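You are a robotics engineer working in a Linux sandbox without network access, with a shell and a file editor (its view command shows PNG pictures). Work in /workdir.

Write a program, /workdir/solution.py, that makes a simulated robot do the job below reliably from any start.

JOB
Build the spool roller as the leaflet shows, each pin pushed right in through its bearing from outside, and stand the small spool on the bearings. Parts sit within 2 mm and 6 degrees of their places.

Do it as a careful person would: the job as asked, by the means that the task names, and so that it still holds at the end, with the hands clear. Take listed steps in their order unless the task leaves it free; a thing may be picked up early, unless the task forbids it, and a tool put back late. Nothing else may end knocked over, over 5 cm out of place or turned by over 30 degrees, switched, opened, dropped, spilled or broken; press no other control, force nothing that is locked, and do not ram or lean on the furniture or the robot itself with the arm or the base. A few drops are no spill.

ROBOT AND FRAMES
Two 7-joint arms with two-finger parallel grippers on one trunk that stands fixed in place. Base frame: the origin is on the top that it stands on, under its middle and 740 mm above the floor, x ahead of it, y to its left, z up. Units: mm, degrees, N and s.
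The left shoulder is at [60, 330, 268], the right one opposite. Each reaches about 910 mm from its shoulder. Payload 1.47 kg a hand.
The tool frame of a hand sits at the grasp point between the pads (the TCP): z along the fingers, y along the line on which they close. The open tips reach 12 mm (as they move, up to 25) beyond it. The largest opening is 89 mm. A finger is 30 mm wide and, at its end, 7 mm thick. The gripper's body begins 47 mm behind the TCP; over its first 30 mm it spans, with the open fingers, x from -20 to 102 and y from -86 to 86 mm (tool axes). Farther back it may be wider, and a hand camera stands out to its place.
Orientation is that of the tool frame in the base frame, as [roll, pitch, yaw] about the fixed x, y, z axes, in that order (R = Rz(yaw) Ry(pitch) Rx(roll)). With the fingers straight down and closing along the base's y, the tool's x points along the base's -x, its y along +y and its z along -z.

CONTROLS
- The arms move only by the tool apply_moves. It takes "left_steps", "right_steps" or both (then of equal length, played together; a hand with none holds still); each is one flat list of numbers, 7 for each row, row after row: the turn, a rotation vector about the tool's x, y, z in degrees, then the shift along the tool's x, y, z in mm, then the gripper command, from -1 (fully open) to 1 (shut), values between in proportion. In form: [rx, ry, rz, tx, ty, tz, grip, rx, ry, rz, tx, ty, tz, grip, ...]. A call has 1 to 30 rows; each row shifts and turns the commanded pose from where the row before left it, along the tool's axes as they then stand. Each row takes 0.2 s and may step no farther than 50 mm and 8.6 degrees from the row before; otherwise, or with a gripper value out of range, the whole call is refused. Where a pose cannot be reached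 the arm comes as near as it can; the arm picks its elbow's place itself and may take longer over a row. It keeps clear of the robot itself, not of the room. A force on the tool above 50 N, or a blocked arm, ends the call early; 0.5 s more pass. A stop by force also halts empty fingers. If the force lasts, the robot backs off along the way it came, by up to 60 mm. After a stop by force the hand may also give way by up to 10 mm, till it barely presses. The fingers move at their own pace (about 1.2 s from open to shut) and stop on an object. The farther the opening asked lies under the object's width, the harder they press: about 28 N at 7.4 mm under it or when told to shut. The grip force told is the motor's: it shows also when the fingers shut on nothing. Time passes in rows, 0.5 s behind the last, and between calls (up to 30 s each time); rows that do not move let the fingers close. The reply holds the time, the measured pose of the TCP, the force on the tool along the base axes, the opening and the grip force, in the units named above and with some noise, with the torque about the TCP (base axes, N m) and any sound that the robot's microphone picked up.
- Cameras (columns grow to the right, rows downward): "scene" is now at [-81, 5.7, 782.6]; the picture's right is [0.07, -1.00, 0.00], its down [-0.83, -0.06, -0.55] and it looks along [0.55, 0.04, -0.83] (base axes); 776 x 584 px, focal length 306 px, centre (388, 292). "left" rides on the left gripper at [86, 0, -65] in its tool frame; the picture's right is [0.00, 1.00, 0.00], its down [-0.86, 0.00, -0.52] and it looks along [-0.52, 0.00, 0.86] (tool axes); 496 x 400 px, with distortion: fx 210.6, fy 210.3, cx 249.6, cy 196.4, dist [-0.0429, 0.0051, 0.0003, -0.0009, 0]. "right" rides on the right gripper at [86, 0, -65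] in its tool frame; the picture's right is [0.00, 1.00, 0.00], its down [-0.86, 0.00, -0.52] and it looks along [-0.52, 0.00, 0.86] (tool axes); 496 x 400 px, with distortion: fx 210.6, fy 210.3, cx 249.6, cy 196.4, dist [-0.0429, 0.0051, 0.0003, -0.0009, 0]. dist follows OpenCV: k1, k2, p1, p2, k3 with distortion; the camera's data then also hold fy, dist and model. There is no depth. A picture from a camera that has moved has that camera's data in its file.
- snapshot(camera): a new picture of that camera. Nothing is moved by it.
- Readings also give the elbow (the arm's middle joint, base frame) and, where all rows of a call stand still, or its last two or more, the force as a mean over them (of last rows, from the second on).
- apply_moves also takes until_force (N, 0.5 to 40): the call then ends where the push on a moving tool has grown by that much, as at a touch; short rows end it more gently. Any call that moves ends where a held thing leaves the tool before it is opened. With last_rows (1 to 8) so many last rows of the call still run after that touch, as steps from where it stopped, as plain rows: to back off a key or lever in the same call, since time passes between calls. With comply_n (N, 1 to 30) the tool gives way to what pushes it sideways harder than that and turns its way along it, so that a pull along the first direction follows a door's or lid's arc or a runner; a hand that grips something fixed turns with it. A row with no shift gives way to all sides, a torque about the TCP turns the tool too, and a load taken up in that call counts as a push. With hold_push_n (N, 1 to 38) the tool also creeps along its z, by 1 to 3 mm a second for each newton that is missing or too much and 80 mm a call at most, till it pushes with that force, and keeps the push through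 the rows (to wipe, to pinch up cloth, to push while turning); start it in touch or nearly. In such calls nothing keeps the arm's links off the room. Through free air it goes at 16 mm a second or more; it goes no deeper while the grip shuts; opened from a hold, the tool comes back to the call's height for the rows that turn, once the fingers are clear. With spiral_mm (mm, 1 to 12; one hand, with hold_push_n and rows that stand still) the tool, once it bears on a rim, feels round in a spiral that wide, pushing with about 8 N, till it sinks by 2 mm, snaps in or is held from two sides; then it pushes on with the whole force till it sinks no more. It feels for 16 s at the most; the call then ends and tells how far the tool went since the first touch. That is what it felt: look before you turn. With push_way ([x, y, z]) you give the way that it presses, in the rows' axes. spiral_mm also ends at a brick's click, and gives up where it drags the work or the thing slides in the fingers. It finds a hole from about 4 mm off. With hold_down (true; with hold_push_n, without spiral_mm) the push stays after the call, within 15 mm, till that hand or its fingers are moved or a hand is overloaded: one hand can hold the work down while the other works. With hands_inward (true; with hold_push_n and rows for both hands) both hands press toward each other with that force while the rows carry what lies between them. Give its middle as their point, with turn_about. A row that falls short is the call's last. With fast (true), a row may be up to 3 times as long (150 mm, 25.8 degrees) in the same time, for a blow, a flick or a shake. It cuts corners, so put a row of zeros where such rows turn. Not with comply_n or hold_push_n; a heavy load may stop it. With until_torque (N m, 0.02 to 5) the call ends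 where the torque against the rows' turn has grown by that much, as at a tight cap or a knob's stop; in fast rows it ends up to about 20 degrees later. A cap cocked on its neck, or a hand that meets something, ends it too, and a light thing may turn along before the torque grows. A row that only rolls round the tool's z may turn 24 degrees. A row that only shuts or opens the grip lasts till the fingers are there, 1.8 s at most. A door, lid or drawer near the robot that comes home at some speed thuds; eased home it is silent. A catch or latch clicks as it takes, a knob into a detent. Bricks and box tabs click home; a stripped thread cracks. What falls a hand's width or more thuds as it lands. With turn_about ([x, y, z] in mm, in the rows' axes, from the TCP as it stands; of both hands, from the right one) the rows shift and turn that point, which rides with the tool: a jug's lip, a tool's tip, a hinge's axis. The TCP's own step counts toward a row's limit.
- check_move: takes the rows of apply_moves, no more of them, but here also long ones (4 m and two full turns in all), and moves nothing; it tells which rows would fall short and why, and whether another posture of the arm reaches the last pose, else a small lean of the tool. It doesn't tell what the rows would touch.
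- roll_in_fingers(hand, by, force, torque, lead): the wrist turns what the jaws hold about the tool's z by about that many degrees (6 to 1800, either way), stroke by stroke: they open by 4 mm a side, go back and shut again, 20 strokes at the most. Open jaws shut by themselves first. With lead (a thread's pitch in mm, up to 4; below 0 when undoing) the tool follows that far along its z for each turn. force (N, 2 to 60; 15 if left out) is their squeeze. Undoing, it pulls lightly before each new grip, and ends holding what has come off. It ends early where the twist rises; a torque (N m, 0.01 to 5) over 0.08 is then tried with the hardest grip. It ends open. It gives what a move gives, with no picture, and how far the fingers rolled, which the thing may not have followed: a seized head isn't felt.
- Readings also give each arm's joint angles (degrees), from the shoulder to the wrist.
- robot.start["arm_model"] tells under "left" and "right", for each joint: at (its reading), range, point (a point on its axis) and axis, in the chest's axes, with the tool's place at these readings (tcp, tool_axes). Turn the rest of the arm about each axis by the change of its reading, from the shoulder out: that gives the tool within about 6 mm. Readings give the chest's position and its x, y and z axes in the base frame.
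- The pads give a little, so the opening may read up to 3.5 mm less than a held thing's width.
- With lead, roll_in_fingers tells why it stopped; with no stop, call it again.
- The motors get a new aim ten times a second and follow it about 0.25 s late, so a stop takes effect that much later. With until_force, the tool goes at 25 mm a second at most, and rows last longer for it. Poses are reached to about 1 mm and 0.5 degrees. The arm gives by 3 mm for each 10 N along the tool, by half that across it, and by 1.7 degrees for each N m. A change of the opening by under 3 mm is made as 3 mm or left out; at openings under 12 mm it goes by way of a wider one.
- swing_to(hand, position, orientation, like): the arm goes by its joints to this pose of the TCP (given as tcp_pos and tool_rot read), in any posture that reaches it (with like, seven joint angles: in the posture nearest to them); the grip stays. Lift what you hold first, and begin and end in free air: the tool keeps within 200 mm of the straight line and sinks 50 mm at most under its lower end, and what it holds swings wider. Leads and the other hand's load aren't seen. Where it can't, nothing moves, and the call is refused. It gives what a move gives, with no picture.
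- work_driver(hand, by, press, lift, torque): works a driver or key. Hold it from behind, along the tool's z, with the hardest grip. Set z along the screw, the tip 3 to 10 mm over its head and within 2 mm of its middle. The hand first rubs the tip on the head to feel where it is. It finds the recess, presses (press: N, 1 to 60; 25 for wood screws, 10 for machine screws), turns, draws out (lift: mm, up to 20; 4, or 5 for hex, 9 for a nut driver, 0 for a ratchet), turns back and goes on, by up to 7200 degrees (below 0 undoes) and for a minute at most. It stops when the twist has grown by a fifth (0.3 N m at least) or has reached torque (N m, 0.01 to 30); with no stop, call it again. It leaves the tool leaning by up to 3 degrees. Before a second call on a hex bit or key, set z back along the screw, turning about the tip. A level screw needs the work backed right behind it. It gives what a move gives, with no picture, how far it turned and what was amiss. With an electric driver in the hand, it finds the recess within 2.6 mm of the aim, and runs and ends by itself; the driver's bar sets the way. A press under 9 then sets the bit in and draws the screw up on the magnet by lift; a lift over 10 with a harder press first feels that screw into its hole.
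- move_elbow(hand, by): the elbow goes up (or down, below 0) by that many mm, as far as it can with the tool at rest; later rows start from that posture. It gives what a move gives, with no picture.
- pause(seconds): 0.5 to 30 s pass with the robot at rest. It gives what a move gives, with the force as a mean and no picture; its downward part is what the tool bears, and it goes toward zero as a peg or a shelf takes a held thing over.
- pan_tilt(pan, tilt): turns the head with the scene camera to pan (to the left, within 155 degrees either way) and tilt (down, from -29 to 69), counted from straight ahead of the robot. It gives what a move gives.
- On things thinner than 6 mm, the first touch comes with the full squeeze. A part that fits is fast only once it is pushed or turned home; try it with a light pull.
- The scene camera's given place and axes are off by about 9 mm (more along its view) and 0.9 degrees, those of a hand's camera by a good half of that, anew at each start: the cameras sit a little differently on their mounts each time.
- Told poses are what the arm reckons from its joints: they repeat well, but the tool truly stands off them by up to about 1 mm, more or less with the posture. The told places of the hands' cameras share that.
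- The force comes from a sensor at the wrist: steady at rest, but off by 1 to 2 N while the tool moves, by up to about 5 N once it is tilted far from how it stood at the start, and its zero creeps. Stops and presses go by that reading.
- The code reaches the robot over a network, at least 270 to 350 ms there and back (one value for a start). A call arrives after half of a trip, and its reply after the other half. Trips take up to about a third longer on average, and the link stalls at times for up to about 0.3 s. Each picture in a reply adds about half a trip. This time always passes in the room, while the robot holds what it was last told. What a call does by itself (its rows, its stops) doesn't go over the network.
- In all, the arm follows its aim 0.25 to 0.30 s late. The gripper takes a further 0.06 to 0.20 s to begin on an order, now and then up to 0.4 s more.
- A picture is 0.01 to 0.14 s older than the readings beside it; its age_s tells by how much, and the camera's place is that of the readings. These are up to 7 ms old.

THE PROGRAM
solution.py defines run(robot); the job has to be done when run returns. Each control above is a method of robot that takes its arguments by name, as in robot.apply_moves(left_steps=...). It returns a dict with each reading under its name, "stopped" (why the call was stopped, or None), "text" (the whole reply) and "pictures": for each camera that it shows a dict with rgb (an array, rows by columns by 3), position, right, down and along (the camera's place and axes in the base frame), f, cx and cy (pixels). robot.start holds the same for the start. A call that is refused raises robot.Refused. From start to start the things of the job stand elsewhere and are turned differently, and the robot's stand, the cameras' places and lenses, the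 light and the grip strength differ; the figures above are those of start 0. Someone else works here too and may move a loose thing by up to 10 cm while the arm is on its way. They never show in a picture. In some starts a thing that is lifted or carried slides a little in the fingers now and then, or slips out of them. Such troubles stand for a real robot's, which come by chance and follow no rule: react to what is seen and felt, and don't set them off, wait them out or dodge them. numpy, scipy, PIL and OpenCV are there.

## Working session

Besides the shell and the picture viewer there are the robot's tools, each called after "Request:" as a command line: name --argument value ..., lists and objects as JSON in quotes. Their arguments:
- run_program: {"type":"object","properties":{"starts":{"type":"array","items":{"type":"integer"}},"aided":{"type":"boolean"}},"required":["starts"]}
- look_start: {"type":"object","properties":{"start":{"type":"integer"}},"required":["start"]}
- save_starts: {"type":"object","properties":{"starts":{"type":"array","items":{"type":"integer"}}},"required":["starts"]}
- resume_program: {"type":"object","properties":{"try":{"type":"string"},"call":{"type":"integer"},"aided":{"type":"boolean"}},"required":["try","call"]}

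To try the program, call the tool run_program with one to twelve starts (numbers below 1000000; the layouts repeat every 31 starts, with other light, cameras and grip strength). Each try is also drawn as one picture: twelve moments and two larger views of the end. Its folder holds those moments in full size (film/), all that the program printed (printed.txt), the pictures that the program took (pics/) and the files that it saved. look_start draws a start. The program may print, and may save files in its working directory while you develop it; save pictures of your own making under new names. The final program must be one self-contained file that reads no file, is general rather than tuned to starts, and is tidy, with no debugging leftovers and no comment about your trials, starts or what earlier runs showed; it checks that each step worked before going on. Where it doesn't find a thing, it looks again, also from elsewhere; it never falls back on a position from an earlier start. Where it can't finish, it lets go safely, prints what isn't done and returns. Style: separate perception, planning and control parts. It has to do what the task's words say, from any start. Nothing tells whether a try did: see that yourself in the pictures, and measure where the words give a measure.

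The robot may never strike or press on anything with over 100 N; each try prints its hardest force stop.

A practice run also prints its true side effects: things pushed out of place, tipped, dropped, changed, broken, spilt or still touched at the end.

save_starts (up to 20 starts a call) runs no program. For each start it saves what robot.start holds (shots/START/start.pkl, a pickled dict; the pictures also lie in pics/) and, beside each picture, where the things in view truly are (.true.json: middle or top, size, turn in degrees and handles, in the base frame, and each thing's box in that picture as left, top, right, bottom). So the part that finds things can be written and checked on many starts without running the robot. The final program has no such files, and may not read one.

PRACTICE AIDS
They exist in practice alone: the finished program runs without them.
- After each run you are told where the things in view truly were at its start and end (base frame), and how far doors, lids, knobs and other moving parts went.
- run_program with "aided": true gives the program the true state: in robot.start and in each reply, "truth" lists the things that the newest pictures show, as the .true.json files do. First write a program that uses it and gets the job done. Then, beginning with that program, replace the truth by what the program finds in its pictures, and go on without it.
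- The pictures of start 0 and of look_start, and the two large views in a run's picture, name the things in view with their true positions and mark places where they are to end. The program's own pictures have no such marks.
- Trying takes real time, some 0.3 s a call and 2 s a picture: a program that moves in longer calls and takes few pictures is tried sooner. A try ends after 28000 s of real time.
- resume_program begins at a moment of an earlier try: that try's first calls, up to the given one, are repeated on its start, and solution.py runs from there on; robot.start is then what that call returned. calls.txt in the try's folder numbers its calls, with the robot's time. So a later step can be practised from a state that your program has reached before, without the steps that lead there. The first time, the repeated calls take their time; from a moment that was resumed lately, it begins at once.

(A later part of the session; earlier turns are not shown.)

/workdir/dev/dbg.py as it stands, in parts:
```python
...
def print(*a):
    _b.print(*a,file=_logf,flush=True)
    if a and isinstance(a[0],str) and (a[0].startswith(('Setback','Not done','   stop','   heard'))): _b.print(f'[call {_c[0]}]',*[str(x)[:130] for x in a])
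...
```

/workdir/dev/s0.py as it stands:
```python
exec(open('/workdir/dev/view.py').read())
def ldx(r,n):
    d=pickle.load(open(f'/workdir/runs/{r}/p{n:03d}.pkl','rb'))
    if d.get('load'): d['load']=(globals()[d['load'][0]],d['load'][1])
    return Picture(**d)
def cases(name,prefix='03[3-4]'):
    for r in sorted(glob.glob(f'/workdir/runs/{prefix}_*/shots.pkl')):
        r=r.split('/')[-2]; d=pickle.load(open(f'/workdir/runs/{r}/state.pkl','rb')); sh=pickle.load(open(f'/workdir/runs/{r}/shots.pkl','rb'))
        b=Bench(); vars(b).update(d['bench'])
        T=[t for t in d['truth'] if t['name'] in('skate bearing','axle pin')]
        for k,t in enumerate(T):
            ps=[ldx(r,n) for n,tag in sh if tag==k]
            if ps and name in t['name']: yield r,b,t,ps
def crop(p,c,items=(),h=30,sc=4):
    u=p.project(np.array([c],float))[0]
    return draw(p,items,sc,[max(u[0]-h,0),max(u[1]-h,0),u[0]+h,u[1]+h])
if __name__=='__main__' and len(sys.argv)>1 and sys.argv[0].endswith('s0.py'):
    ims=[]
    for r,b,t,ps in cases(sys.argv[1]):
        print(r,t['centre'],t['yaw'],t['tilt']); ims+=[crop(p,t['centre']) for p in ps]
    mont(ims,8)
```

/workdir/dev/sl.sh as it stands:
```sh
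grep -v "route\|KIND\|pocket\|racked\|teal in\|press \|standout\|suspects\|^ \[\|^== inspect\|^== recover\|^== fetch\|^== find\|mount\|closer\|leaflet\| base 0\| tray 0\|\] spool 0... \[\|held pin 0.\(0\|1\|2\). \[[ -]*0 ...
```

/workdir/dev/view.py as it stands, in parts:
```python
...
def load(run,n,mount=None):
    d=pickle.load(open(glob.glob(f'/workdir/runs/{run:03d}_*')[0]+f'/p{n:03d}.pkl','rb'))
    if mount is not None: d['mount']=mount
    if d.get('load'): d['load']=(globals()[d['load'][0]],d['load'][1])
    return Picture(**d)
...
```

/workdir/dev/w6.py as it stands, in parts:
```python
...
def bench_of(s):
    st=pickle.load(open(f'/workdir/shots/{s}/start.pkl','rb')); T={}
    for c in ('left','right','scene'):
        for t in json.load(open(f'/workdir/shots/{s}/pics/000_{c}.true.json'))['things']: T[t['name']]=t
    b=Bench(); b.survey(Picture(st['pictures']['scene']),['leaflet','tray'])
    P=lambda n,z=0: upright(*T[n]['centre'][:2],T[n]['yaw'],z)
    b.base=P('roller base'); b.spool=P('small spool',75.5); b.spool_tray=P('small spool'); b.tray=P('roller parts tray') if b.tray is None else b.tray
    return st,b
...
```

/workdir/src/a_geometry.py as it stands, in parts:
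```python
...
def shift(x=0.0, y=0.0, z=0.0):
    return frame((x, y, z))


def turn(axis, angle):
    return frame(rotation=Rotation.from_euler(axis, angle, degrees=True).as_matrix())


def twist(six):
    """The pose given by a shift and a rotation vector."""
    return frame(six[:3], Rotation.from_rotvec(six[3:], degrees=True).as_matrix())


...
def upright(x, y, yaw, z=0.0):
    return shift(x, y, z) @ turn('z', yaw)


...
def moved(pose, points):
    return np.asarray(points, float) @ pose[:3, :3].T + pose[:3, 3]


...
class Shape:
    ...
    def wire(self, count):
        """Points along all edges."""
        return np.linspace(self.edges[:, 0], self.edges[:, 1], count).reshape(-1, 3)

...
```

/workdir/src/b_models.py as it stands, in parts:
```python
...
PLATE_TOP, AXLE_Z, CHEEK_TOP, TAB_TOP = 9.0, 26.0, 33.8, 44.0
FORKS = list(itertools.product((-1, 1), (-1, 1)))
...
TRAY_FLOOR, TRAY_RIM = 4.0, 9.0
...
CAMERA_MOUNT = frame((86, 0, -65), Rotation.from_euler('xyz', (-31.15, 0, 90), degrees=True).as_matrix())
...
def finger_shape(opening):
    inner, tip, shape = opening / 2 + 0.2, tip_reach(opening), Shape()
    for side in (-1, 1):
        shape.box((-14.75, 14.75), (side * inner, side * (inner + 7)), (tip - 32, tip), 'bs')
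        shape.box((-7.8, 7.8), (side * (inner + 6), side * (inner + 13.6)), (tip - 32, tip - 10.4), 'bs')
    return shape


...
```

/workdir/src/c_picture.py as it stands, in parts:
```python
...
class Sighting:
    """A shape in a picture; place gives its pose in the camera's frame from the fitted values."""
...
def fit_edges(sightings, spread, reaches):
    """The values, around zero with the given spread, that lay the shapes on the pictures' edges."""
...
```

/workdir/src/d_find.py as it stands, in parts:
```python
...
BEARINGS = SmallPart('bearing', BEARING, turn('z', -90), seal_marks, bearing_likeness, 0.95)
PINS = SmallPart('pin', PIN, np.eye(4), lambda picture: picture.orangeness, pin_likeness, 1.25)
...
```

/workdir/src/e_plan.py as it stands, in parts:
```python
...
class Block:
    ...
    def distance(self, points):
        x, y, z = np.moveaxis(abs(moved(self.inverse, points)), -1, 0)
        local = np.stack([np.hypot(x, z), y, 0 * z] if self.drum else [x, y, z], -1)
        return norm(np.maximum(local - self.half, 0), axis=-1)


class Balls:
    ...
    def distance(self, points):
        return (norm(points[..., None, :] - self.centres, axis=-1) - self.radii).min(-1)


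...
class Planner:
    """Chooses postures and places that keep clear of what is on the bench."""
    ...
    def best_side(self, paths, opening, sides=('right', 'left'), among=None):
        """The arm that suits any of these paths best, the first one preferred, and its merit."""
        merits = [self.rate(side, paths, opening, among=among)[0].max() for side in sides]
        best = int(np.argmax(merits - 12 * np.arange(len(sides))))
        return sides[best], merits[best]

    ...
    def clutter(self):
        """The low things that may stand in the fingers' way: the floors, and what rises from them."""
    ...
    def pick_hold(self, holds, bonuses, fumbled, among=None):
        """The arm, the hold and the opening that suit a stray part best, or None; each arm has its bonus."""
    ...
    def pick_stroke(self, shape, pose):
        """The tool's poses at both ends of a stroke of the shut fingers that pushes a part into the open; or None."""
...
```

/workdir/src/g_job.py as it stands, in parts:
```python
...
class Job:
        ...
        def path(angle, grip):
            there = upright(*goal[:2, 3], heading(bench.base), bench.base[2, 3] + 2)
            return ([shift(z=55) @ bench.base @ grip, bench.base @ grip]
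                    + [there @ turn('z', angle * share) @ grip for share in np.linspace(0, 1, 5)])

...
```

View /workdir/pics/m.png

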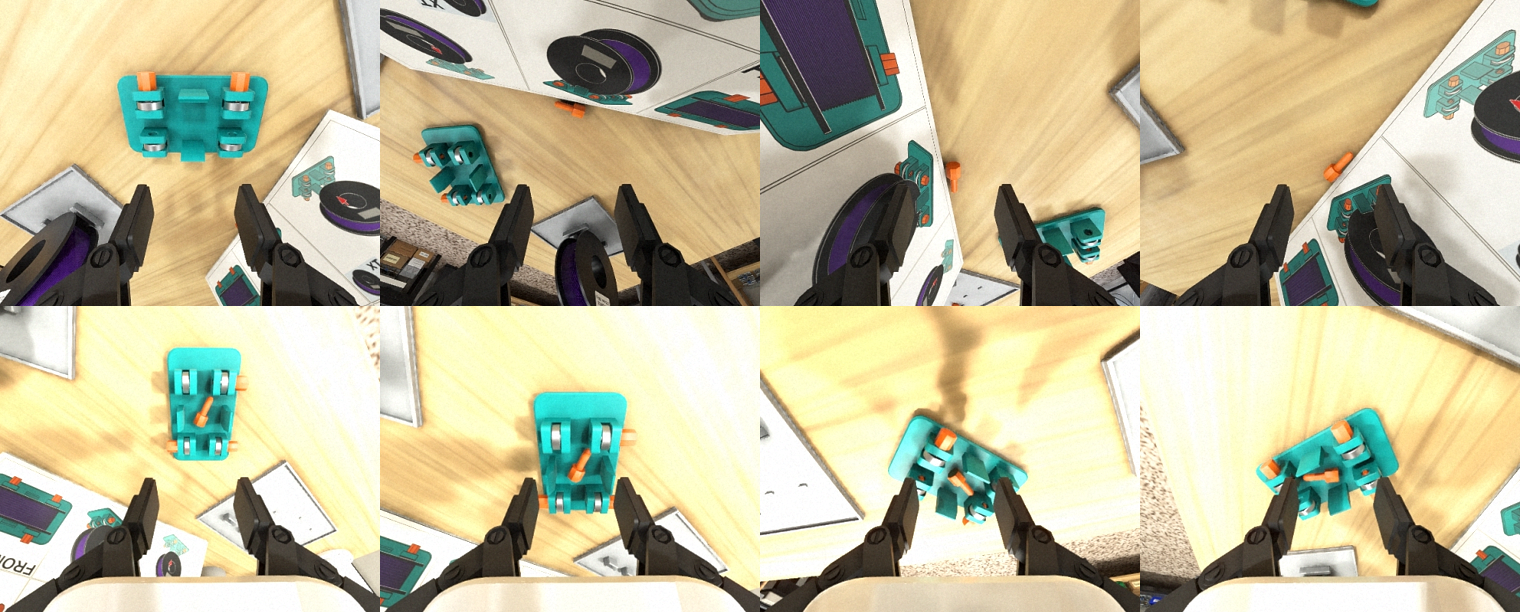

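```bash
cd /workdir; cat dev/t53.py; ls shots | tr '\n' ' '; cat dev/view.py | head -20; grep -n "def wire" -A10 src/a_geometry.py; grep -n "leaflet 0\|LEAFLET" runs/055_start9/log.txt | tail -3; grep -n "BASE_KIND\|TRAY_KIND\| spool 0" runs/055_start9/log.txt | tail -4
```

```text
exec(open('/workdir/dev/w6.py').read().split("if sys.argv[0]")[0])
# dry run of the first moves with a stand-in robot: parks and two calibration views a side
class Fake:
    Refused=KeyError
    def __init__(s,st): s.start=dict(st); s.r=dict(st); s.r['stopped']=None
    def set(s,side,q):
        T=s.pl.chains[side].forward(q[None])[0][0]
        s.r=dict(s.r); s.r[f'{side}_joint angles']=q; s.r[f'{side}_tcp_pos']=T[:3,3]; s.r[f'{side}_tool_rot']=Rotation.from_matrix(T[:3,:3]).as_euler('xyz',degrees=True); return s.r
    def swing_to(s,hand,position,orientation,like): return s.set(hand,np.array(like))
    def apply_moves(s,**k):
        side='left' if 'left_steps' in k else 'right'; ch=s.pl.chains[side]; q=np.array(s.r[f'{side}_joint angles'],float)[None]; T=ch.forward(q)[0][0]
        for row in np.reshape(k[side+'_steps'],(-1,7)): T=T@twist(np.r_[row[3:6],row[:3]]); q=ch.solve(T[None],q)
        return s.set(side,q[0])
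R=[]
def LOG(*a):
    if a[0]=='route': R.append(f'{a[-1]:.0f}')
    if a[0]=='go': R.append(f'(m{a[1]:.0f}#{a[2]})')
for s in range(31):
    try: st,b=bench_of(s)
    except Exception as e: continue
    if b.leaflet is None: continue
    f=Fake(st); f.pl=pl=Planner(st,b); pi=Pilot(Link(f),pl); R.clear(); t=time.time()
    try:
        for a in pi.arms.values(): pi.park(a)
        for a in pi.arms.values():
            pi.alone(a); v=[[p] for p in pl.finger_views(a.side)]
            for _ in range(2): k=pi.go(a,v,89); del v[k]; R.append(f'v{k}')
    except Setback as e: R.append(str(e))
    print(s,*R,f'{time.time()-t:.1f}s')
0 1 10 104 11 12 13 14 15 16 17 18 19 2 20 21 22 23 24 25 26 27 28 29 3 30 4 42 5 6 7 73 8 9 import glob,sys,pickle
for _f in sorted(glob.glob('/workdir/src/[a-z]_*.py')): exec(open(_f).read())
def LOG(*a): LAST[:]=a
LAST=[]
np.set_printoptions(precision=2,suppress=True,linewidth=170)
def six(T): return np.r_[T[:3,3],rotation_vector(T)].round(2)
def load(run,n,mount=None):
    d=pickle.load(open(glob.glob(f'/workdir/runs/{run:03d}_*')[0]+f'/p{n:03d}.pkl','rb'))
    if mount is not None: d['mount']=mount
    if d.get('load'): d['load']=(globals()[d['load'][0]],d['load'][1])
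    return Picture(**d)
def draw(p,items=(),sc=3,box=None,gamma=1):
    im=(255*(p.rgb[...,::-1]/255.)**gamma).astype(np.uint8)
    im=cv2.resize(im,None,fx=sc,fy=sc,interpolation=cv2.INTER_CUBIC);al=[]
    for k,(shape,T) in enumerate(items):
        P,_=shape.edge_points((inv(T)@p.pose)[:3,3],1.0);uv=p.project(moved(T,P));al.append(uv)
        for q in (uv+.5)*sc-.5: cv2.circle(im,tuple(int(x) for x in q*16),11,[(0,0,255),(255,0,255),(255,0,0),(0,255,0)][k%4],-1,cv2.LINE_AA,4)
    if box is None and al:
        uv=np.vstack(al);box=[*np.maximum(uv.min(0)-8,0),*(uv.max(0)+8)]
    if box is None: return im
114:    def wire(self, count):
115-        """Points along all edges."""
116-        return np.linspace(self.edges[:, 0], self.edges[:, 1], count).reshape(-1, 3)
117-
118-    def lowest(self, pose):
119-        return float(moved(pose, np.vstack(self.corners))[:, 2].min())
120-
121-    def hides(self, eye, points):
122-        """Which points the shape hides from the eye."""
123-        rate = (points - eye) @ self.normals.T
124-        reach = (self.offsets - 0.12 - self.normals @ eye) / np.where(abs(rate) < 1e-9, 1e-9, rate)
700:   [p77] leaflet 0.79 [271.33 222.47   0.     0.     0.    79.4 ]
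803:   [p87] leaflet 0.79 [271.33 222.47   0.     0.     0.    79.4 ]
906:   [p97] leaflet 0.79 [271.33 222.47   0.     0.     0.    79.4 ]
922:   [p99] BASE_KIND 0.82 0.94 [473.39  34.69   0.6    0.12  -0.15   3.92]
937:   [p100] BASE_KIND 0.90 0.94 [472.44  34.03   0.61  -0.16  -0.05   4.02]
956:   [p101] BASE_KIND 0.88 0.94 [472.28  35.45   0.48   0.35   0.06   4.03]
980:   [p102] TRAY_KIND 1.00 0.97 [ 240.24 -138.03    0.36    0.31    0.     38.18]
```

```bash
cd /workdir; sed -n 1,25p dev/w6.py; cat > dev/tight.py <<'EOF'
exec(open('/workdir/dev/w6.py').read().split("if sys.argv[0]")[0])
st,b=bench_of(9); b.base=upright(472,34,4); b.bearings=set(FORKS); b.pins={(-1,-1):0,(1,-1):0}
pl=Planner(st,b); rng=np.random.default_rng(1)
floors,walls=pl.clutter()
def free(shape,pose): 
    P=moved(pose,shape.wire(6)); return min(w.distance(P).min() for w in walls)>0.05
def sample(kind,part):
    z={PINS:7.5,BEARINGS:3.5}[part]; ax=np.eye(4) if part is PINS else turn('x',90)
    while True:
        if kind=='middle': P=b.base@upright(*rng.uniform(-22,22,2),rng.uniform(0,360),PLATE_TOP+z)@ax
        if kind=='leaflet':
            P=upright(rng.uniform(-200,200),0,rng.choice([0,180])+rng.normal()*25,z)@ax
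            Q=moved(P,np.vstack(part.shape.corners)); P=b.leaflet@shift(y=-96.5-(Q[:,1]-Q[:,2]*0.56).max())@P
        if kind=='rim':
            P=upright(rng.uniform(-100,100),0,rng.choice([0,180])+rng.normal()*25,z+TRAY_FLOOR)@ax
            Q=moved(P,np.vstack(part.shape.corners)); P=b.tray@shift(y=95.5-Q[:,1].max())@P
        if kind=='edge':
            P=upright(rng.uniform(-70,70),0,rng.choice([0,180])+rng.normal()*25,z)@ax
            Q=moved(P,np.vstack(part.shape.corners)); P=b.base@shift(y=43.5-Q[:,1].min())@P
        if free(part.shape,P): return P
def test(kind,part,n):
    out=''; t=time.time()
    for k in range(n):
        P=sample(kind,part); pick=pl.pick_hold((pin_holds if part is PINS else bearing_holds)(P),{'left':0,'right':0},[])
        if pick: out+='F' if pick[1].fits else 'c'; continue
        s=pl.pick_stroke(part.shape,P)
        if s is None: out+='-'; continue
        paths=[[shift(z=50)@a,a,e] for a,e in zip(*map(both_ways,s))]
        out+='s' if pl.best_side(paths,0)[1]>-3 else 'x'
    print(kind,part.name,out,f'{(time.time()-t)/n:.1f}s',flush=True)
if sys.argv[0].endswith('tight.py'):
    for kind in sys.argv[1:]:
        for part in PINS,BEARINGS: rng=np.random.default_rng(1); test(kind,part,24)
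EOF
(python dev/tight.py middle rim > /tmp/a.txt 2>&1 &); python dev/tight.py leaflet edge; sleep 20; cat /tmp/a.txt
```

```text
exec(open('/workdir/dev/view.py').read())
import json,time
def bench_of(s):
    st=pickle.load(open(f'/workdir/shots/{s}/start.pkl','rb')); T={}
    for c in ('left','right','scene'):
        for t in json.load(open(f'/workdir/shots/{s}/pics/000_{c}.true.json'))['things']: T[t['name']]=t
    b=Bench(); b.survey(Picture(st['pictures']['scene']),['leaflet','tray'])
    P=lambda n,z=0: upright(*T[n]['centre'][:2],T[n]['yaw'],z)
    b.base=P('roller base'); b.spool=P('small spool',75.5); b.spool_tray=P('small spool'); b.tray=P('roller parts tray') if b.tray is None else b.tray
    return st,b
if sys.argv[0].endswith('w6.py'):
  for s in map(int,sys.argv[1:]) if len(sys.argv)>1 else range(31):
    try: st,b=bench_of(s)
    except Exception as e: print(s,'x',e); continue
    pl=Planner(st,b); t=time.time(); g,m=pl.work_pose(b.base)
    lev=max(FORK_X-(inv(g)@np.r_[pl.chains[sd].points[0],1])[0] for sd in OWN_SIDE)
    print(s,b.base[:2,3],'->',six(g)[[0,1,5]],f'merit {m:.0f} lever {lev:.0f} room {m+max(lev-STIFF_LEVER,0)/6:.0f} {time.time()-t:.1f}s',None if b.leaflet is None else six(b.leaflet)[[0,1,5]].round())
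leaflet pin xxxxxxxxxcxxxxFxxxxxxxxx 3.9s
leaflet bearing FFFFcFFcFFFcccccFFFFFcFF 3.7s
edge pin sccscccccFsccccccccccccc 0.7s
edge bearing FFFFFFFFFFFFFFFFFFFFFFFF 2.5s
middle pin -c-c---F------c--------- 1.1s
middle bearing -----cc--------c-------- 3.1s
rim pin cccccccccxcccccccccccccc 0.5s
rim bearing cccccccccccccccccccccccc 2.5s
```

```bash
cd /workdir; for d in runs/03[5-9]* runs/04* runs/05*; do [ -f $d/log.txt ] || continue; awk -v d=$d '/BASE_KIND/{b=$0} /^==/{if($2!="recover"&&$2!="inspect"&&$2!="find_stray"&&$2!="fetch_stray"&&$2!="survey")st=$2} /^Setback.*(left the tool|has lost)/{ if(!inj){w=1; what=st" "($0~/swing/?"swing":"move")} inj=0} /Setback injected/{inj=1} /measured \[/{if(w){sub(/.*KIND [0-9. ]*/,"",b); print d,what,$0,b; w=0}}' $d/log.txt; done | sed 's/truth.*\] *\[/ base [/; s/  */ /g' | cut -c6-170; grep -l "left the tool\|has lost" runs/045*/printed.txt runs/04[6-9]*/printed.txt runs/052*/printed.txt | wc -l
```

```text
039_start35 fetch_bearing move measured [ 416.2 -190.2 7.5 93.1 90. ] base [494.33 27.8 0.62 0.11 0.02 0.09]
039_start59 fetch_bearing swing measured [ 450.8 -158.8 15. 0.5 0. ] base [498.06 60.79 0.82 -0.23 0.2 -0.13]
039_start59 fetch_bearing move measured [ 450.3 -159.2 15. -175.7 0. ] base [497.93 60.98 0.85 -0.18 0.15 -0.07]
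039_start59 fetch_bearing swing measured [483.7 -30.1 3.5 0. 90. ] base [498.04 60.92 0.88 -0.23 0.16 -0.14]
039_start61 fit_pin move measured [ 470.8 -145.5 7.4 -72.5 0. ] base [549.44 -51.38 0.01 0.22 0.03 0.01]
039_start84 fetch_bearing swing measured [ 464.9 -311.2 7.5 90. -90. ] base [517.72 -73.96 0.26 0.13 0.05 -0.08]
039_start87 fetch_bearing move measured [ 424.8 -143.2 7.5 85.8 90. ] base [518.75 129.03 -0.31 0.02 0.18 -45.72]
044_start12 fetch_bearing swing measured [404.1 -78.5 3.5 0. -90. ] base [434.47 68.65 0.34 -0.07 0.18 -0.32]
044_start12 fetch_pin move measured [ 251.2 -198.1 11.3 -31.5 -8.7] base [434.48 68.68 0.32 -0.09 0.18 -0.34]
044_start4 fetch_bearing move measured [623.3 -45.3 3.5 0. 90. ] base [495.16 28.24 0.12 0.1 0.1 -0.44]
051_start14 fetch_bearing move measured [ 165.6 -169. 7.5 43.7 -90. ] base [445.49 35.12 -0.06 -0.06 0.26 0.11]
051_start17 fetch_bearing move measured [ 425. -164.3 11. 109. 0. ] base [476.97 -46.71 -0.05 0.22 -0.03 29.96]
051_start25 fit_pin swing measured [ 429.2 -212.3 11.4 -44.6 0. ] base [517.82 153.2 0.46 -0.11 -0.17 -30.23]
054_start194 fetch_bearing swing measured [ 458.2 -145.4 7.5 85.1 -90. ] base [473.37 44.48 0.79 -0.08 -0.32 -44.81]
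055_start200 fetch_bearing move measured [587.1 -35.1 7.3 22.1 -8.6] base [475.58 31.16 0.19 0.22 0.04 0.21]
055_start9 fetch_bearing move measured [392.9 109.6 7.4 68.9 0. ] base [472.32 35.39 0.32 0.28 0.06 4.02]
9
```

```bash
cd /workdir; sh dev/sl.sh 055_start200 | grep -v " go " | awk '/drop mid BEAR/{f=1} /drop low/{f=0} f' | head -120; grep -n "camera\|mount" runs/055_start5/log.txt | head -30
```

```text
Setback injected drop mid BEARING [312. -6. 149.]
Setback: the right hand has lost what it held.
== fit_bearing [(-1, -1)] t 133.2 call 70
 [p20] stray 0.24 0.48
 measured None truth []
 [p24] stray 0.16 0.36
 measured None truth []
 [p28] stray 0.44 0.46
 measured None truth [([222.0, -66.0, 21.0], 44.0, 90)]
 [p32] stray 0.22 0.45
 measured None truth []
 [p36] stray 0.26 0.36
 measured None truth []
 [p40] stray 0.15 0.29
 measured None truth []
 [p46] stray 0.17 0.31
 measured None truth []
 refused swing_to was refused: it found no way there; nothing moved
 refused swing_to was refused: it found no way there; nothing moved
 refused swing_to was refused: it found no way there; nothing moved
 refused swing_to was refused: it found no way there; nothing moved
 refused swing_to was refused: it found no way there; nothing moved
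 refused swing_to was refused: it found no way there; nothing moved
 refused swing_to was refused: it found no way there; nothing moved
 refused swing_to was refused: it found no way there; nothing moved
 refused swing_to was refused: it found no way there; nothing moved
 refused swing_to was refused: it found no way there; nothing moved
 refused swing_to was refused: it found no way there; nothing moved
 refused swing_to was refused: it found no way there; nothing moved
 refused swing_to was refused: it found no way there; nothing moved
 refused swing_to was refused: it found no way there; nothing moved
 refused swing_to was refused: it found no way there; nothing moved
 refused swing_to was refused: it found no way there; nothing moved
 refused swing_to was refused: it found no way there; nothing moved
 refused swing_to was refused: it found no way there; nothing moved
 refused swing_to was refused: it found no way there; nothing moved
 refused swing_to was refused: it found no way there; nothing moved
 refused swing_to was refused: it found no way there; nothing moved
 refused swing_to was refused: it found no way there; nothing moved
 refused swing_to was refused: it found no way there; nothing moved
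 refused swing_to was refused: it found no way there; nothing moved
 refused swing_to was refused: it found no way there; nothing moved
 refused swing_to was refused: it found no way there; nothing moved
 refused swing_to was refused: it found no way there; nothing moved
 refused swing_to was refused: it found no way there; nothing moved
 refused swing_to was refused: it found no way there; nothing moved
 refused swing_to was refused: it found no way there; nothing moved
 [p50] stray 0.46 0.50
 measured [226.8 -64.3 13.9 164.9 48.2] truth [([222.0, -66.0, 21.0], 44.0, 90)]
 [p50] holds 0
 [p50] strokes 0
Setback: the fingers had no room at the bearing.
== fit_bearing [(-1, -1)] t 502.6 call 257
 [p59] stray 0.26 0.49
 measured None truth []
 [p63] stray 0.15 0.36
 measured None truth []
 [p67] stray 0.35 0.58
 measured None truth [([222.0, -66.0, 21.0], 44.0, 90)]
 [p71] stray 0.38 0.48
 measured None truth [([182.0, -105.0, 21.0], 44.0, 90)]
 [p75] stray 0.18 0.33
 measured None truth []
 [p79] stray 0.16 0.47
 measured None truth []
 [p83] stray 0.19 0.29
 measured None truth []
 [p86] stray 0.20 0.46
 measured None truth []
 [p90] stray 0.47 0.48
 measured [ 177.4 -108. 13.8 109. 49.9] truth [([182.0, -105.0, 21.0], 44.0, 90)]
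 [p90] holds 0
 [p90] strokes 0
Setback: the fingers had no room at the bearing.
== fit_bearing [(-1, -1)] t 815.1 call 437
 [p99] stray 0.33 0.47
 measured None truth []
 [p103] stray 0.28 0.44
 measured None truth []
 refused swing_to was refused: it found no way there; nothing moved
 refused swing_to was refused: it found no way there; nothing moved
 [p107] stray 0.27 0.34
 measured None truth []
 [p111] stray 0.44 0.50
 measured None truth [([222.0, -66.0, 21.0], 44.0, 90)]
 [p115] stray 0.28 0.44
 measured None truth []
 [p119] stray 0.14 0.43
 measured None truth []
 refused swing_to was refused: it found no way there; nothing moved
 refused swing_to was refused: it found no way there; nothing moved
 refused swing_to was refused: it found no way there; nothing moved
 refused swing_to was refused: it found no way there; nothing moved
 refused swing_to was refused: it found no way there; nothing moved
 refused swing_to was refused: it found no way there; nothing moved
 refused swing_to was refused: it found no way there; nothing moved
 refused swing_to was refused: it found no way there; nothing moved
 refused swing_to was refused: it found no way there; nothing moved
 refused swing_to was refused: it found no way there; nothing moved
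 [p122] stray 0.38 0.51
 measured None truth [([142.0, -144.0, 21.0], 44.0, 90)]
 [p126] stray 0.46 0.50
 measured [217.3 -68.4 12.8 105.1 57.8] truth [([222.0, -66.0, 21.0], 44.0, 90)]
 [p126] holds 0
 [p126] strokes 0
Setback: the fingers had no room at the bearing.
== fit_bearing [(-1, -1)] t 1129.7 call 597
 refused swing_to was refused: it found no way there; nothing moved
 [p135] stray 0.21 0.38
 measured None truth []
 [p139] stray 0.28 0.47
 measured None truth []
 [p143] stray 0.23 0.38
 measured None truth []
 [p147] stray 0.28 0.44
 measured None truth []
 [p151] stray 0.23 0.44
 measured None truth []
 [p155] stray 0.31 0.41
 measured None truth []
13:   [p3] mount 0.67 [-2.44 -4.08  4.9  -0.7  -0.01  0.74]
16:   [p4] mount 0.67 [-2.44 -4.08  4.9  -0.7  -0.01  0.74]
17:   [p4] mount 0.59 [-3.65 -5.25  9.3   2.04 -0.16 -0.69]
20:   [p5] mount 0.67 [-2.44 -4.08  4.9  -0.7  -0.01  0.74]
21:   [p5] mount 0.59 [-3.65 -5.25  9.3   2.04 -0.16 -0.69]
22:   [p5] mount 0.62 [-6.8  -5.96  8.18 -0.81  0.05  0.66]
25:   [p6] mount 0.67 [-2.44 -4.08  4.9  -0.7  -0.01  0.74]
26:   [p6] mount 0.59 [-3.65 -5.25  9.3   2.04 -0.16 -0.69]
27:   [p6] mount 0.62 [-6.8  -5.96  8.18 -0.81  0.05  0.66]
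28:   [p6] mount 0.47 [-3.97 -4.13  5.59 -0.21  0.01  0.28]
31:   [p7] mount 0.67 [-2.44 -4.08  4.9  -0.7  -0.01  0.74]
32:   [p7] mount 0.59 [-3.65 -5.25  9.3   2.04 -0.16 -0.69]
33:   [p7] mount 0.62 [-6.8  -5.96  8.18 -0.81  0.05  0.66]
34:   [p7] mount 0.47 [-3.97 -4.13  5.59 -0.21  0.01  0.28]
35:   [p7] mount 0.70 [-6.75 -6.19  8.88 -0.29  0.25  0.58]
38:   [p8] mount 0.67 [-2.44 -4.08  4.9  -0.7  -0.01  0.74]
39:   [p8] mount 0.59 [-3.65 -5.25  9.3   2.04 -0.16 -0.69]
40:   [p8] mount 0.62 [-6.8  -5.96  8.18 -0.81  0.05  0.66]
41:   [p8] mount 0.47 [-3.97 -4.13  5.59 -0.21  0.01  0.28]
42:   [p8] mount 0.70 [-6.75 -6.19  8.88 -0.29  0.25  0.58]
43:   [p8] mount 0.56 [-3.3  -3.56  4.37 -0.29  0.2   0.57]
46:   [p9] mount 0.67 [-2.44 -4.08  4.9  -0.7  -0.01  0.74]
47:   [p9] mount 0.59 [-3.65 -5.25  9.3   2.04 -0.16 -0.69]
48:   [p9] mount 0.62 [-6.8  -5.96  8.18 -0.81  0.05  0.66]
49:   [p9] mount 0.47 [-3.97 -4.13  5.59 -0.21  0.01  0.28]
50:   [p9] mount 0.70 [-6.75 -6.19  8.88 -0.29  0.25  0.58]
51:   [p9] mount 0.56 [-3.3  -3.56  4.37 -0.29  0.2   0.57]
52:   [p9] mount 0.81 [-6.8  -6.5   9.86 -0.03  0.36  0.2 ]
55:   [p10] mount 0.67 [-2.44 -4.08  4.9  -0.7  -0.01  0.74]
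56:   [p10] mount 0.59 [-3.65 -5.25  9.3   2.04 -0.16 -0.69]
```

```bash
cd /workdir; sed -n 1,178p src/d_find.py; grep -n "mount" runs/055_start5/log.txt | tail -14; python - <<'EOF'
import pickle,glob
for n in (13,16,17,60,140,170,185,190,195,200):
    try: print(n,[(t['centre'],t['yaw'],t['tilt']) for t in pickle.load(open(f'runs/055_start200/t{n:03d}.pkl','rb')) if t['name']=='skate bearing'])
    except Exception as e: print(e)
EOF
sh dev/sl.sh 055_start200 | grep -v " go \|refused\|None truth\|stray 0.[123]" | awk '/call 597/{f=1} /drop low/{f=0} f' | head -30
```

```text
# ======================================================================================
# Perception: finding the things
# ======================================================================================

def nudged(pose, way, radius):
    """A pose shifted along the table, and turned on the spot by so many mm at this radius."""
    x, y, along_rim = way
    return upright(pose[0, 3] + x, pose[1, 3] + y, np.degrees(along_rim / radius)) @ shift(*-pose[:2, 3]) @ pose


class Overlay:
    """Rates how well a shape's silhouette covers one mask and is surrounded by another."""

    def __init__(self, picture, shape, inside, outside):
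        self.picture, self.shape = picture, shape
        self.weights = inside.astype(np.float32) - (outside & ~inside)

    def sums(self, pose):
        """Weight and area of the silhouette, and of a band around it."""
        body = self.picture.silhouette(self.shape, pose).view(np.uint8)
        left, top, width, height = cv2.boundingRect(body)
        band = max(2, round(np.sqrt(width * height) / 18))
        window = np.s_[max(top - band, 0):top + height + band, max(left - band, 0):left + width + band]
        body, weights = body[window], self.weights[window]
        around = cv2.dilate(body, np.ones((2 * band + 1,) * 2, np.uint8)) - body
        known = abs(weights)
        return [float((values * area).sum()) for area in (body, around) for values in (weights, known)]

    def score(self, pose):
        body, _, around, _ = self.sums(pose)
        return body - 1.5 * around

    def match(self, pose):
        """1 where the silhouette is filled and stands out all round, 0 where it doesn't stand out."""
        body, body_area, around, around_area = self.sums(pose)
        return (body / (body_area + 10) - around / (around_area + 10)) / 2

    def merit(self, pose):
        """The match, lessened by as much as the shape sticks out of the picture."""
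        corners = self.picture.project(moved(pose, np.vstack(self.shape.corners)))
        return self.match(pose) * self.picture.holds(corners, 0).mean()

    def slide(self, pose, step, radius):
        """Slides and turns the shape on the table, in ever finer steps, to where it scores best."""
        best, finest = self.score(pose), step / 12
        for _ in range(60):
            tried = [nudged(pose, way * step, radius) for way in np.vstack([np.eye(3), -np.eye(3)])]
            scores = [self.score(other) for other in tried]
            if max(scores) > best:
                best, pose = max(scores), tried[int(np.argmax(scores))]
            elif step > finest:
                step /= 2
            else:
                break
        return pose

    def search(self, seeds, step, radius, keep):
        """The best pose that grows out of the likeliest seeds, and then out of those around it; and its merit."""
        if not seeds:
            return None, 0.0
        for stride, count in (step, keep), (step / 3, 4):
            seeds = sorted(seeds, key=self.merit, reverse=True)[:count]
            best = max((self.slide(seed, stride, radius) for seed in seeds), key=self.merit)
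            seeds = [nudged(best, way, radius) for way in itertools.product(np.linspace(-step, step, 5), repeat=3)]
        return best, self.merit(best)


def spots(picture, mask, z, pitch):
    """Places on a grid over the table, at height z, that show inside a mask."""
    xs, ys = np.meshgrid(np.arange(0, 900, pitch), np.arange(-700, 700, pitch))
    points = np.c_[xs.ravel(), ys.ravel(), np.full(xs.size, z)]
    pixels = picture.project(points).round().astype(int)
    shown = picture.holds(pixels, 0) & (moved(inv(picture.pose), points)[:, 2] > 20)
    return points[shown][mask[pixels[shown, 1], pixels[shown, 0]], :2]


def table_top(picture):
    """The part of a picture that the table's wood spans."""
    wood = cv2.morphologyEx(picture.colours['wood'].view(np.uint8), cv2.MORPH_OPEN, np.ones((15, 15), np.uint8))
    if not wood.any():
        return wood.view(bool)
    return cv2.fillConvexPoly(wood, cv2.convexHull(cv2.findNonZero(wood)), 1).view(bool)


class Kind:
    """How a large thing on the table is told: its shape and size, its colours, and those around it."""

    def __init__(self, shape, radius, own, around, marker=None, levels=(0.0,), period=180, least_match=0.65):
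        self.shape, self.radius, self.levels, self.period = shape, radius, levels, period
        self.own, self.around, self.marker, self.least_match = own, around, marker or own, least_match

    def overlay(self, picture, free):
        return Overlay(picture, self.shape, picture.mask(self.own) & free, picture.mask(self.around) & free)

    def search(self, picture, free):
        """Looks all over the free part of a picture; gives a rough pose and how well it matches."""
        overlay, marks = self.overlay(picture, free), picture.mask(self.marker) & free & table_top(picture)
        z = self.levels[0]
        seeds = [upright(x, y, yaw, z) for x, y in spots(picture, marks, 1.5 * z + 5, self.radius / 5)
                 for yaw in range(0, self.period, 20)]
        return overlay.search(seeds, self.radius / 6, self.radius, 12)

    def measure(self, picture, rough, screens=()):
        """The exact pose near a rough one, or None where the picture doesn't bear it out."""
        overlay, seeds = self.overlay(picture, picture.free_of(screens)), []
        for z in self.levels:
            level = upright(*rough[:2, 3], heading(rough), z)
            slid = overlay.slide(level, self.radius / 8, self.radius)
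            seeds += [(level, 5), (slid, 5), (slid, 2)] + [(slid @ shift(x, y), 4) for x, y in circle(0, 0, 3.5, 6)]
        fits = [fit_pose(picture, self.shape, seed, (5, 5, 1, 0.3, 0.3, 3), (reach, min(reach, 3), 2, 2, 1.5),
                         picture.screens() + list(screens), self.radius / 50) for seed, reach in seeds]
        pose, support = max(fits, key=lambda fit: fit[1] + overlay.match(fit[0]))
        LOG(self, support, overlay.match(pose), pose)
        return pose if support > 0.55 and overlay.match(pose) > 0.5 else None

    def locate(self, picture, near, screens=()):
        """The exact pose, looked for near the last one and then all over the picture; or None."""
        pose = None if near is None else self.measure(picture, near, screens)
        if pose is None:
            rough, match = self.search(picture, picture.free_of(screens))
            pose = self.measure(picture, rough, screens) if match > 0.35 else None
        return None if pose is None else self.turned_like(pose, near)

    def turned_like(self, pose, former):
        """Of the two poses in which a symmetrical thing looks the same, the one nearer to its former pose."""
        turned_round = former is not None and abs(wrap(heading(pose) - heading(former))) > self.period / 2
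        return pose @ turn('z', 180) if turned_round else pose


BASE_KIND = Kind(BASE, 75, 'teal', 'wood cream grey')
TRAY_KIND = Kind(TRAY, 150, 'grey orange black', 'wood cream', marker='grey')
SPOOL_KIND = Kind(SPOOL, 60, 'purple black', 'wood cream grey', marker='purple',
                  levels=(SPOOL_REST_Z, SPOOL_RADIUS, SPOOL_SEATED_Z), least_match=0.55)
LEAFLET_KIND = Kind(LEAFLET, 220, 'grey cream black teal purple', 'wood', period=360, least_match=0.6)


def spool_overlay(picture, free):
    """For a spool in any attitude; a flange that faces upward shines grey."""
    return Overlay(picture, SPOOL, picture.mask('purple black dusky') & free,
                   picture.mask('wood cream grey teal') & free)


def search_fallen_spool(picture, free):
    """Looks all over a picture for the spool lying on a flange; gives a rough pose and how well it matches."""
    overlay, marks = spool_overlay(picture, free), picture.mask('black dusky') & free & table_top(picture)
    flat = spool_stance(0)
    return overlay.search([shift(x, y) @ flat for x, y in spots(picture, marks, SPOOL_WIDTH, 12)], 10, 60, 12)


def measure_fallen_spool(pictures, rough):
    """The spool's pose near a rough place, however it lies, leans or stands, from two sides; or None."""
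    overlays, fits = [spool_overlay(picture, picture.free_of()) for picture in pictures], []
    seeds = [overlays[0].slide(upright(*rough[:2, 3], yaw) @ spool_stance(tilt), 20, SPOOL_RADIUS)
             for tilt in (5, 20, 40, 90) for yaw in range(0, 360, 60)]
    for seed in sorted(seeds, key=lambda seed: -sum(overlay.match(seed) for overlay in overlays))[:8]:
        sightings = [Sighting(picture, SPOOL, lambda v, start=inv(picture.pose) @ seed: start @ twist(v),
                              picture.screens(), 1.5) for picture in pictures]
        pose = seed @ twist(fit_edges(sightings, (8, 8, 8, 8, 0, 8), (15, 12, 8, 5, 3, 2, 1.5)))
        fits.append((pose, np.mean([sighting.support for sighting in sightings])))
    pose, support = max(fits, key=lambda fit: fit[1])
    LOG('fallen', support, pose[:3, 3], pose[:3, 1], np.array([fit[1] for fit in fits]))
    return pose if support > 0.6 else None


def camera_mount(pictures):
    """Where a hand's camera truly sits, told by two views of the open fingers that agree; or None."""
    fits = []
    for picture in pictures:
        fingers = Sighting(picture, finger_shape(picture.opening), lambda v: inv(twist(v) @ CAMERA_MOUNT),
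                           outline_only=True)
        values = fit_edges([fingers], (6, 6, 6, 0.6, 0.6, 0.6), (20, 16, 12, 8, 5, 3, 2, 1.5))
        LOG('mount', fingers.support, values)
        if fingers.support > 0.68:
            fits.append(values)
    agreed = [(a + b) / 2 for a, b in itertools.combinations(fits, 2) if abs(a - b).max() < 0.5]
    return twist(np.mean(agreed, 0)) @ CAMERA_MOUNT if agreed else None


94:   [p16] mount 0.59 [-6.81 -6.11  8.69 -0.61  0.09  0.49]
95:   [p16] mount 0.80 [-6.75 -6.49  9.87 -0.02  0.46  0.22]
96:   [p16] mount 0.62 [-6.73 -6.09  8.54 -0.44  0.28  0.67]
97:   [p16] mount 0.35 [-2.69 -3.15  3.89 -0.4   0.09  0.44]
100:   [p17] mount 0.57 [-3.3  -3.45  4.11 -0.49  0.17  0.58]
101:   [p17] mount 0.59 [-3.27 -3.56  4.53 -0.21  0.24  0.55]
102:   [p17] mount 0.59 [-6.81 -6.11  8.69 -0.61  0.09  0.49]
103:   [p17] mount 0.80 [-6.75 -6.49  9.87 -0.02  0.46  0.22]
104:   [p17] mount 0.62 [-6.73 -6.09  8.54 -0.44  0.28  0.67]
105:   [p17] mount 0.35 [-2.69 -3.15  3.89 -0.4   0.09  0.44]
106:   [p17] mount 0.81 [-6.81 -6.51  9.85 -0.04  0.33  0.19]
111:   [p18] mount 0.96 [  2.84  -1.44 -10.57  -0.23  -0.13   0.41]
114:   [p19] mount 0.96 [  2.84  -1.44 -10.57  -0.23  -0.13   0.41]
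115:   [p19] mount 0.92 [  2.81  -1.53 -10.63  -0.3   -0.12   0.29]
13 [([142.0, -144.0, 21.0], 44.0, 90), ([182.0, -105.0, 21.0], 44.0, 90), ([222.0, -66.0, 21.0], 44.0, 90), ([571.0, 596.0, 11.0], -92.0, 90)]
16 [([142.0, -144.0, 21.0], 44.0, 90), ([182.0, -105.0, 21.0], 44.0, 90), ([222.0, -66.0, 21.0], 44.0, 90), ([571.0, 596.0, 11.0], -92.0, 90)]
17 [([142.0, -144.0, 21.0], 44.0, 90), ([182.0, -105.0, 21.0], 44.0, 90), ([222.0, -66.0, 21.0], 44.0, 90), ([571.0, 596.0, 11.0], -92.0, 90)]
60 [([142.0, -144.0, 21.0], 44.0, 90), ([182.0, -105.0, 21.0], 44.0, 90), ([222.0, -66.0, 21.0], 44.0, 90), ([571.0, 596.0, 11.0], -92.0, 90)]
140 [([142.0, -144.0, 21.0], 44.0, 90), ([182.0, -105.0, 21.0], 44.0, 90), ([222.0, -66.0, 21.0], 44.0, 90), ([571.0, 596.0, 11.0], -92.0, 90)]
170 [([142.0, -144.0, 21.0], 44.0, 90), ([182.0, -105.0, 21.0], 44.0, 90), ([222.0, -66.0, 21.0], 44.0, 90), ([571.0, 596.0, 11.0], -92.0, 90)]
185 [([142.0, -144.0, 21.0], 44.0, 90), ([182.0, -105.0, 21.0], 44.0, 90), ([222.0, -66.0, 21.0], 44.0, 90), ([571.0, 596.0, 11.0], -92.0, 90)]
190 [([142.0, -144.0, 21.0], 44.0, 90), ([182.0, -105.0, 21.0], 44.0, 90), ([222.0, -66.0, 21.0], 44.0, 90), ([571.0, 596.0, 11.0], -92.0, 90)]
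195 [([142.0, -144.0, 21.0], 44.0, 90), ([182.0, -105.0, 21.0], 44.0, 90), ([222.0, -66.0, 21.0], 44.0, 90), ([571.0, 596.0, 11.0], -92.0, 90)]
200 [([142.0, -144.0, 21.0], 44.0, 90), ([182.0, -105.0, 21.0], 44.0, 90), ([222.0, -66.0, 21.0], 44.0, 90), ([436.0, 14.0, 25.0], -180.0, 90)]
== fit_bearing [(-1, -1)] t 1129.7 call 597
 [p162] stray 0.42 0.46
 [p196] stray 0.42 0.73
 measured [571.1 596.5 11. 179.2 0. ] truth [([571.0, 596.0, 11.0], -92.0, 90)]
 [p196] holds 128 71.00 left [ 0. 0. 26.5 180. 0. 0. ] 7.00 True 0.00 15.00
 [p197] grasp [-0.19 -0.33 -0.06 -0.1 0. -0.02] 7.20 [-0.3 -0.2 0.4]
 [p199] bearing in 0.00 [ 0.06 -0.43 6.24 -0.04 -0.33 -0.01]
== fit_bearing [(-1, 1)] t 1738.8 call 925
 [p202] bearing 0.86 [ 0.28 -0.38 0. 0. 0. -0.16]
 [p202] grasp [-0.37 0.03 0.1 0. 0.4 -0.3 ] 7.20 [-0.8 -0.5 0.4]
 [p204] bearing in 0.00 [-0.39 0.18 6.31 -0.06 -0.28 -0.33]
== fit_bearing [(1, -1)] t 1784.5 call 954
 [p207] bearing 0.82 [ 0.38 -0.21 0. 0. 0. -0.79]
 [p207] grasp [ 0.1 0.37 0.3 0.1 0.3 -0.36] 7.20 [-0.1 -0.4 0.3]
 [p209] bearing in 0.00 [-0.61 0.19 7.02 0.02 0.15 -0.1 ]
== fit_bearing [(1, 1)] t 1834.2 call 983
 [p212] bearing 0.80 [-0.4 -0.6 0. 0. 0. -0.28]
 [p212] grasp [ 0.1 -0.82 0.4 0.1 -0. -0.29] 7.20 [-0.3 0.1 0.3]
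 stop 996 stopped in row 5 (left hand): the held thing left the tool; the commanded pose is now the measured one
Setback: the left hand did not get there: stopped in row 5 (left hand): the held thing left the tool; the commanded pose is now the measured one.
== fit_bearing [(1, 1)] t 1896.0 call 1012
 [p218] bearing 0.82 [ 0.07 -0.95 0. 0. 0. -0.33]
 [p218] grasp [-0.3 0.11 0.2 0.1 -0. -0. ] 7.20 [-0.2 -0.1 0.1]
 [p220] bearing in 0.00 [-0.46 0.84 6.18 0.17 0.17 -0.12]
 [p223] grasp [-0.3 0.19 0.1 0. -0.1 0.07] 14.80 [-0.5 -0.7 0.2]
== fit_pin [(-1, -1)] t 1979.1 call 1055
 [p225] pin in 0 0 11.47 [12.14 0.41 0.16 0.25 -0.07 0.02] [-0.4 -1. -1.3]
 [p228] grasp [-0.18 0.64 0.6 0.1 -0.1 -0.39] 14.80 [-0.6 -0.4 0.2]
== fit_pin [(1, -1)] t 2067.8 call 1106
```

```bash
cd /workdir; cat > dev/cm.py <<'EOF'
exec(open('/workdir/dev/s0.py').read())
import re,os,time
def fits(picture,seeds):
    out=[]
    for seed in seeds:
        f = Sighting(picture, finger_shape(picture.opening), lambda v: inv(twist(seed+v) @ CAMERA_MOUNT), outline_only=True)
        v = seed+fit_edges([f], (6, 6, 6, 0.6, 0.6, 0.6), (20, 16, 12, 8, 5, 3, 2, 1.5))
        out.append((f.support,v))
    return out
seeds=[np.zeros(6)]+[np.r_[c,0,0,0] for c in itertools.product((-5,5),(-5,5),(-7,7))]
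R=[]
for f in sorted(glob.glob('/workdir/runs/044*/log.txt')+glob.glob('/workdir/runs/05[1345]*/log.txt'))[int(sys.argv[1])::2]:
    r=f.split('/')[-2]
    ns=sorted({int(m) for m in re.findall(r'\[p(\d+)\] mount',open(f).read())})
    row=[]
    for n in ns[:8]:
        if not os.path.exists(f'/workdir/runs/{r}/p{n:03d}.pkl'): continue
        p=ldx(r,n); t=time.time(); F=fits(p,seeds); b=max(F,key=lambda x:x[0])
        R.append((r,n,F)); 
        if b[0]-F[0][0]>0.04 or b[0]<0.72: print(r,n,f'{F[0][0]:.2f}',F[0][1],f'{b[0]:.2f}',b[1],f'{time.time()-t:.1f}s')
pickle.dump(R,open(f'/workdir/dev/cm{sys.argv[1]}.pkl','wb')); print(len(R))
EOF
(python dev/cm.py 0 > /tmp/a.txt 2>&1 &); python dev/cm.py 1; sleep 15; cat /tmp/a.txt
```

```text
044_start5 4 0.64 [-3.62 -5.26  9.34  2.02 -0.11 -0.73] 0.77 [-6.83 -6.53  9.88 -0.07  0.4   0.17] 0.2s
044_start5 5 0.63 [-6.71 -6.2   9.11 -0.29  0.29  0.52] 0.82 [-6.81 -6.51  9.86 -0.05  0.36  0.19] 0.2s
054_start201 4 0.57 [-7.09 -3.15  6.94  1.89 -0.21 -1.06] 0.77 [-10.43  -4.56   7.31  -0.3   -0.22  -0.19] 0.2s
67
044_start1 4 0.51 [-4.75  0.54 -0.17  2.89  0.15 -2.53] 0.75 [-4.96  2.74  7.07  0.21  0.09  0.08] 0.2s
044_start6 3 0.77 [-4.51 -2.1  -2.06  0.2   0.51 -0.28] 0.82 [-4.51 -2.09 -2.06  0.2   0.51 -0.27] 0.2s
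044_start6 4 0.76 [-4.51 -2.07 -2.06  0.22  0.5  -0.27] 0.82 [-4.49 -2.06 -2.05  0.23  0.48 -0.27] 0.2s
055_start5 3 0.67 [-2.44 -4.08  4.9  -0.7  -0.01  0.74] 0.80 [-6.78 -6.5   9.86  0.    0.39  0.25] 0.2s
055_start5 4 0.59 [-3.65 -5.25  9.3   2.04 -0.16 -0.69] 0.79 [-6.83 -6.52  9.85 -0.05  0.37  0.2 ] 0.2s
055_start5 5 0.62 [-6.8  -5.96  8.18 -0.81  0.05  0.66] 0.75 [-6.91 -6.57  9.88 -0.17  0.2   0.08] 0.2s
055_start5 6 0.47 [-3.97 -4.13  5.59 -0.21  0.01  0.28] 0.81 [-6.76 -6.49  9.88 -0.04  0.46  0.2 ] 0.2s
055_start5 7 0.70 [-6.75 -6.19  8.88 -0.29  0.25  0.58] 0.77 [-6.89 -6.56  9.84 -0.09  0.47  0.19] 0.2s
055_start5 8 0.56 [-3.3  -3.56  4.37 -0.29  0.2   0.57] 0.77 [-6.89 -6.56  9.85 -0.07  0.38  0.25] 0.2s
055_start5 10 0.44 [-3.62 -4.66  7.49  1.08 -0.32 -0.31] 0.80 [-6.8  -6.56  9.88 -0.06  0.39  0.14] 0.2s
69
```

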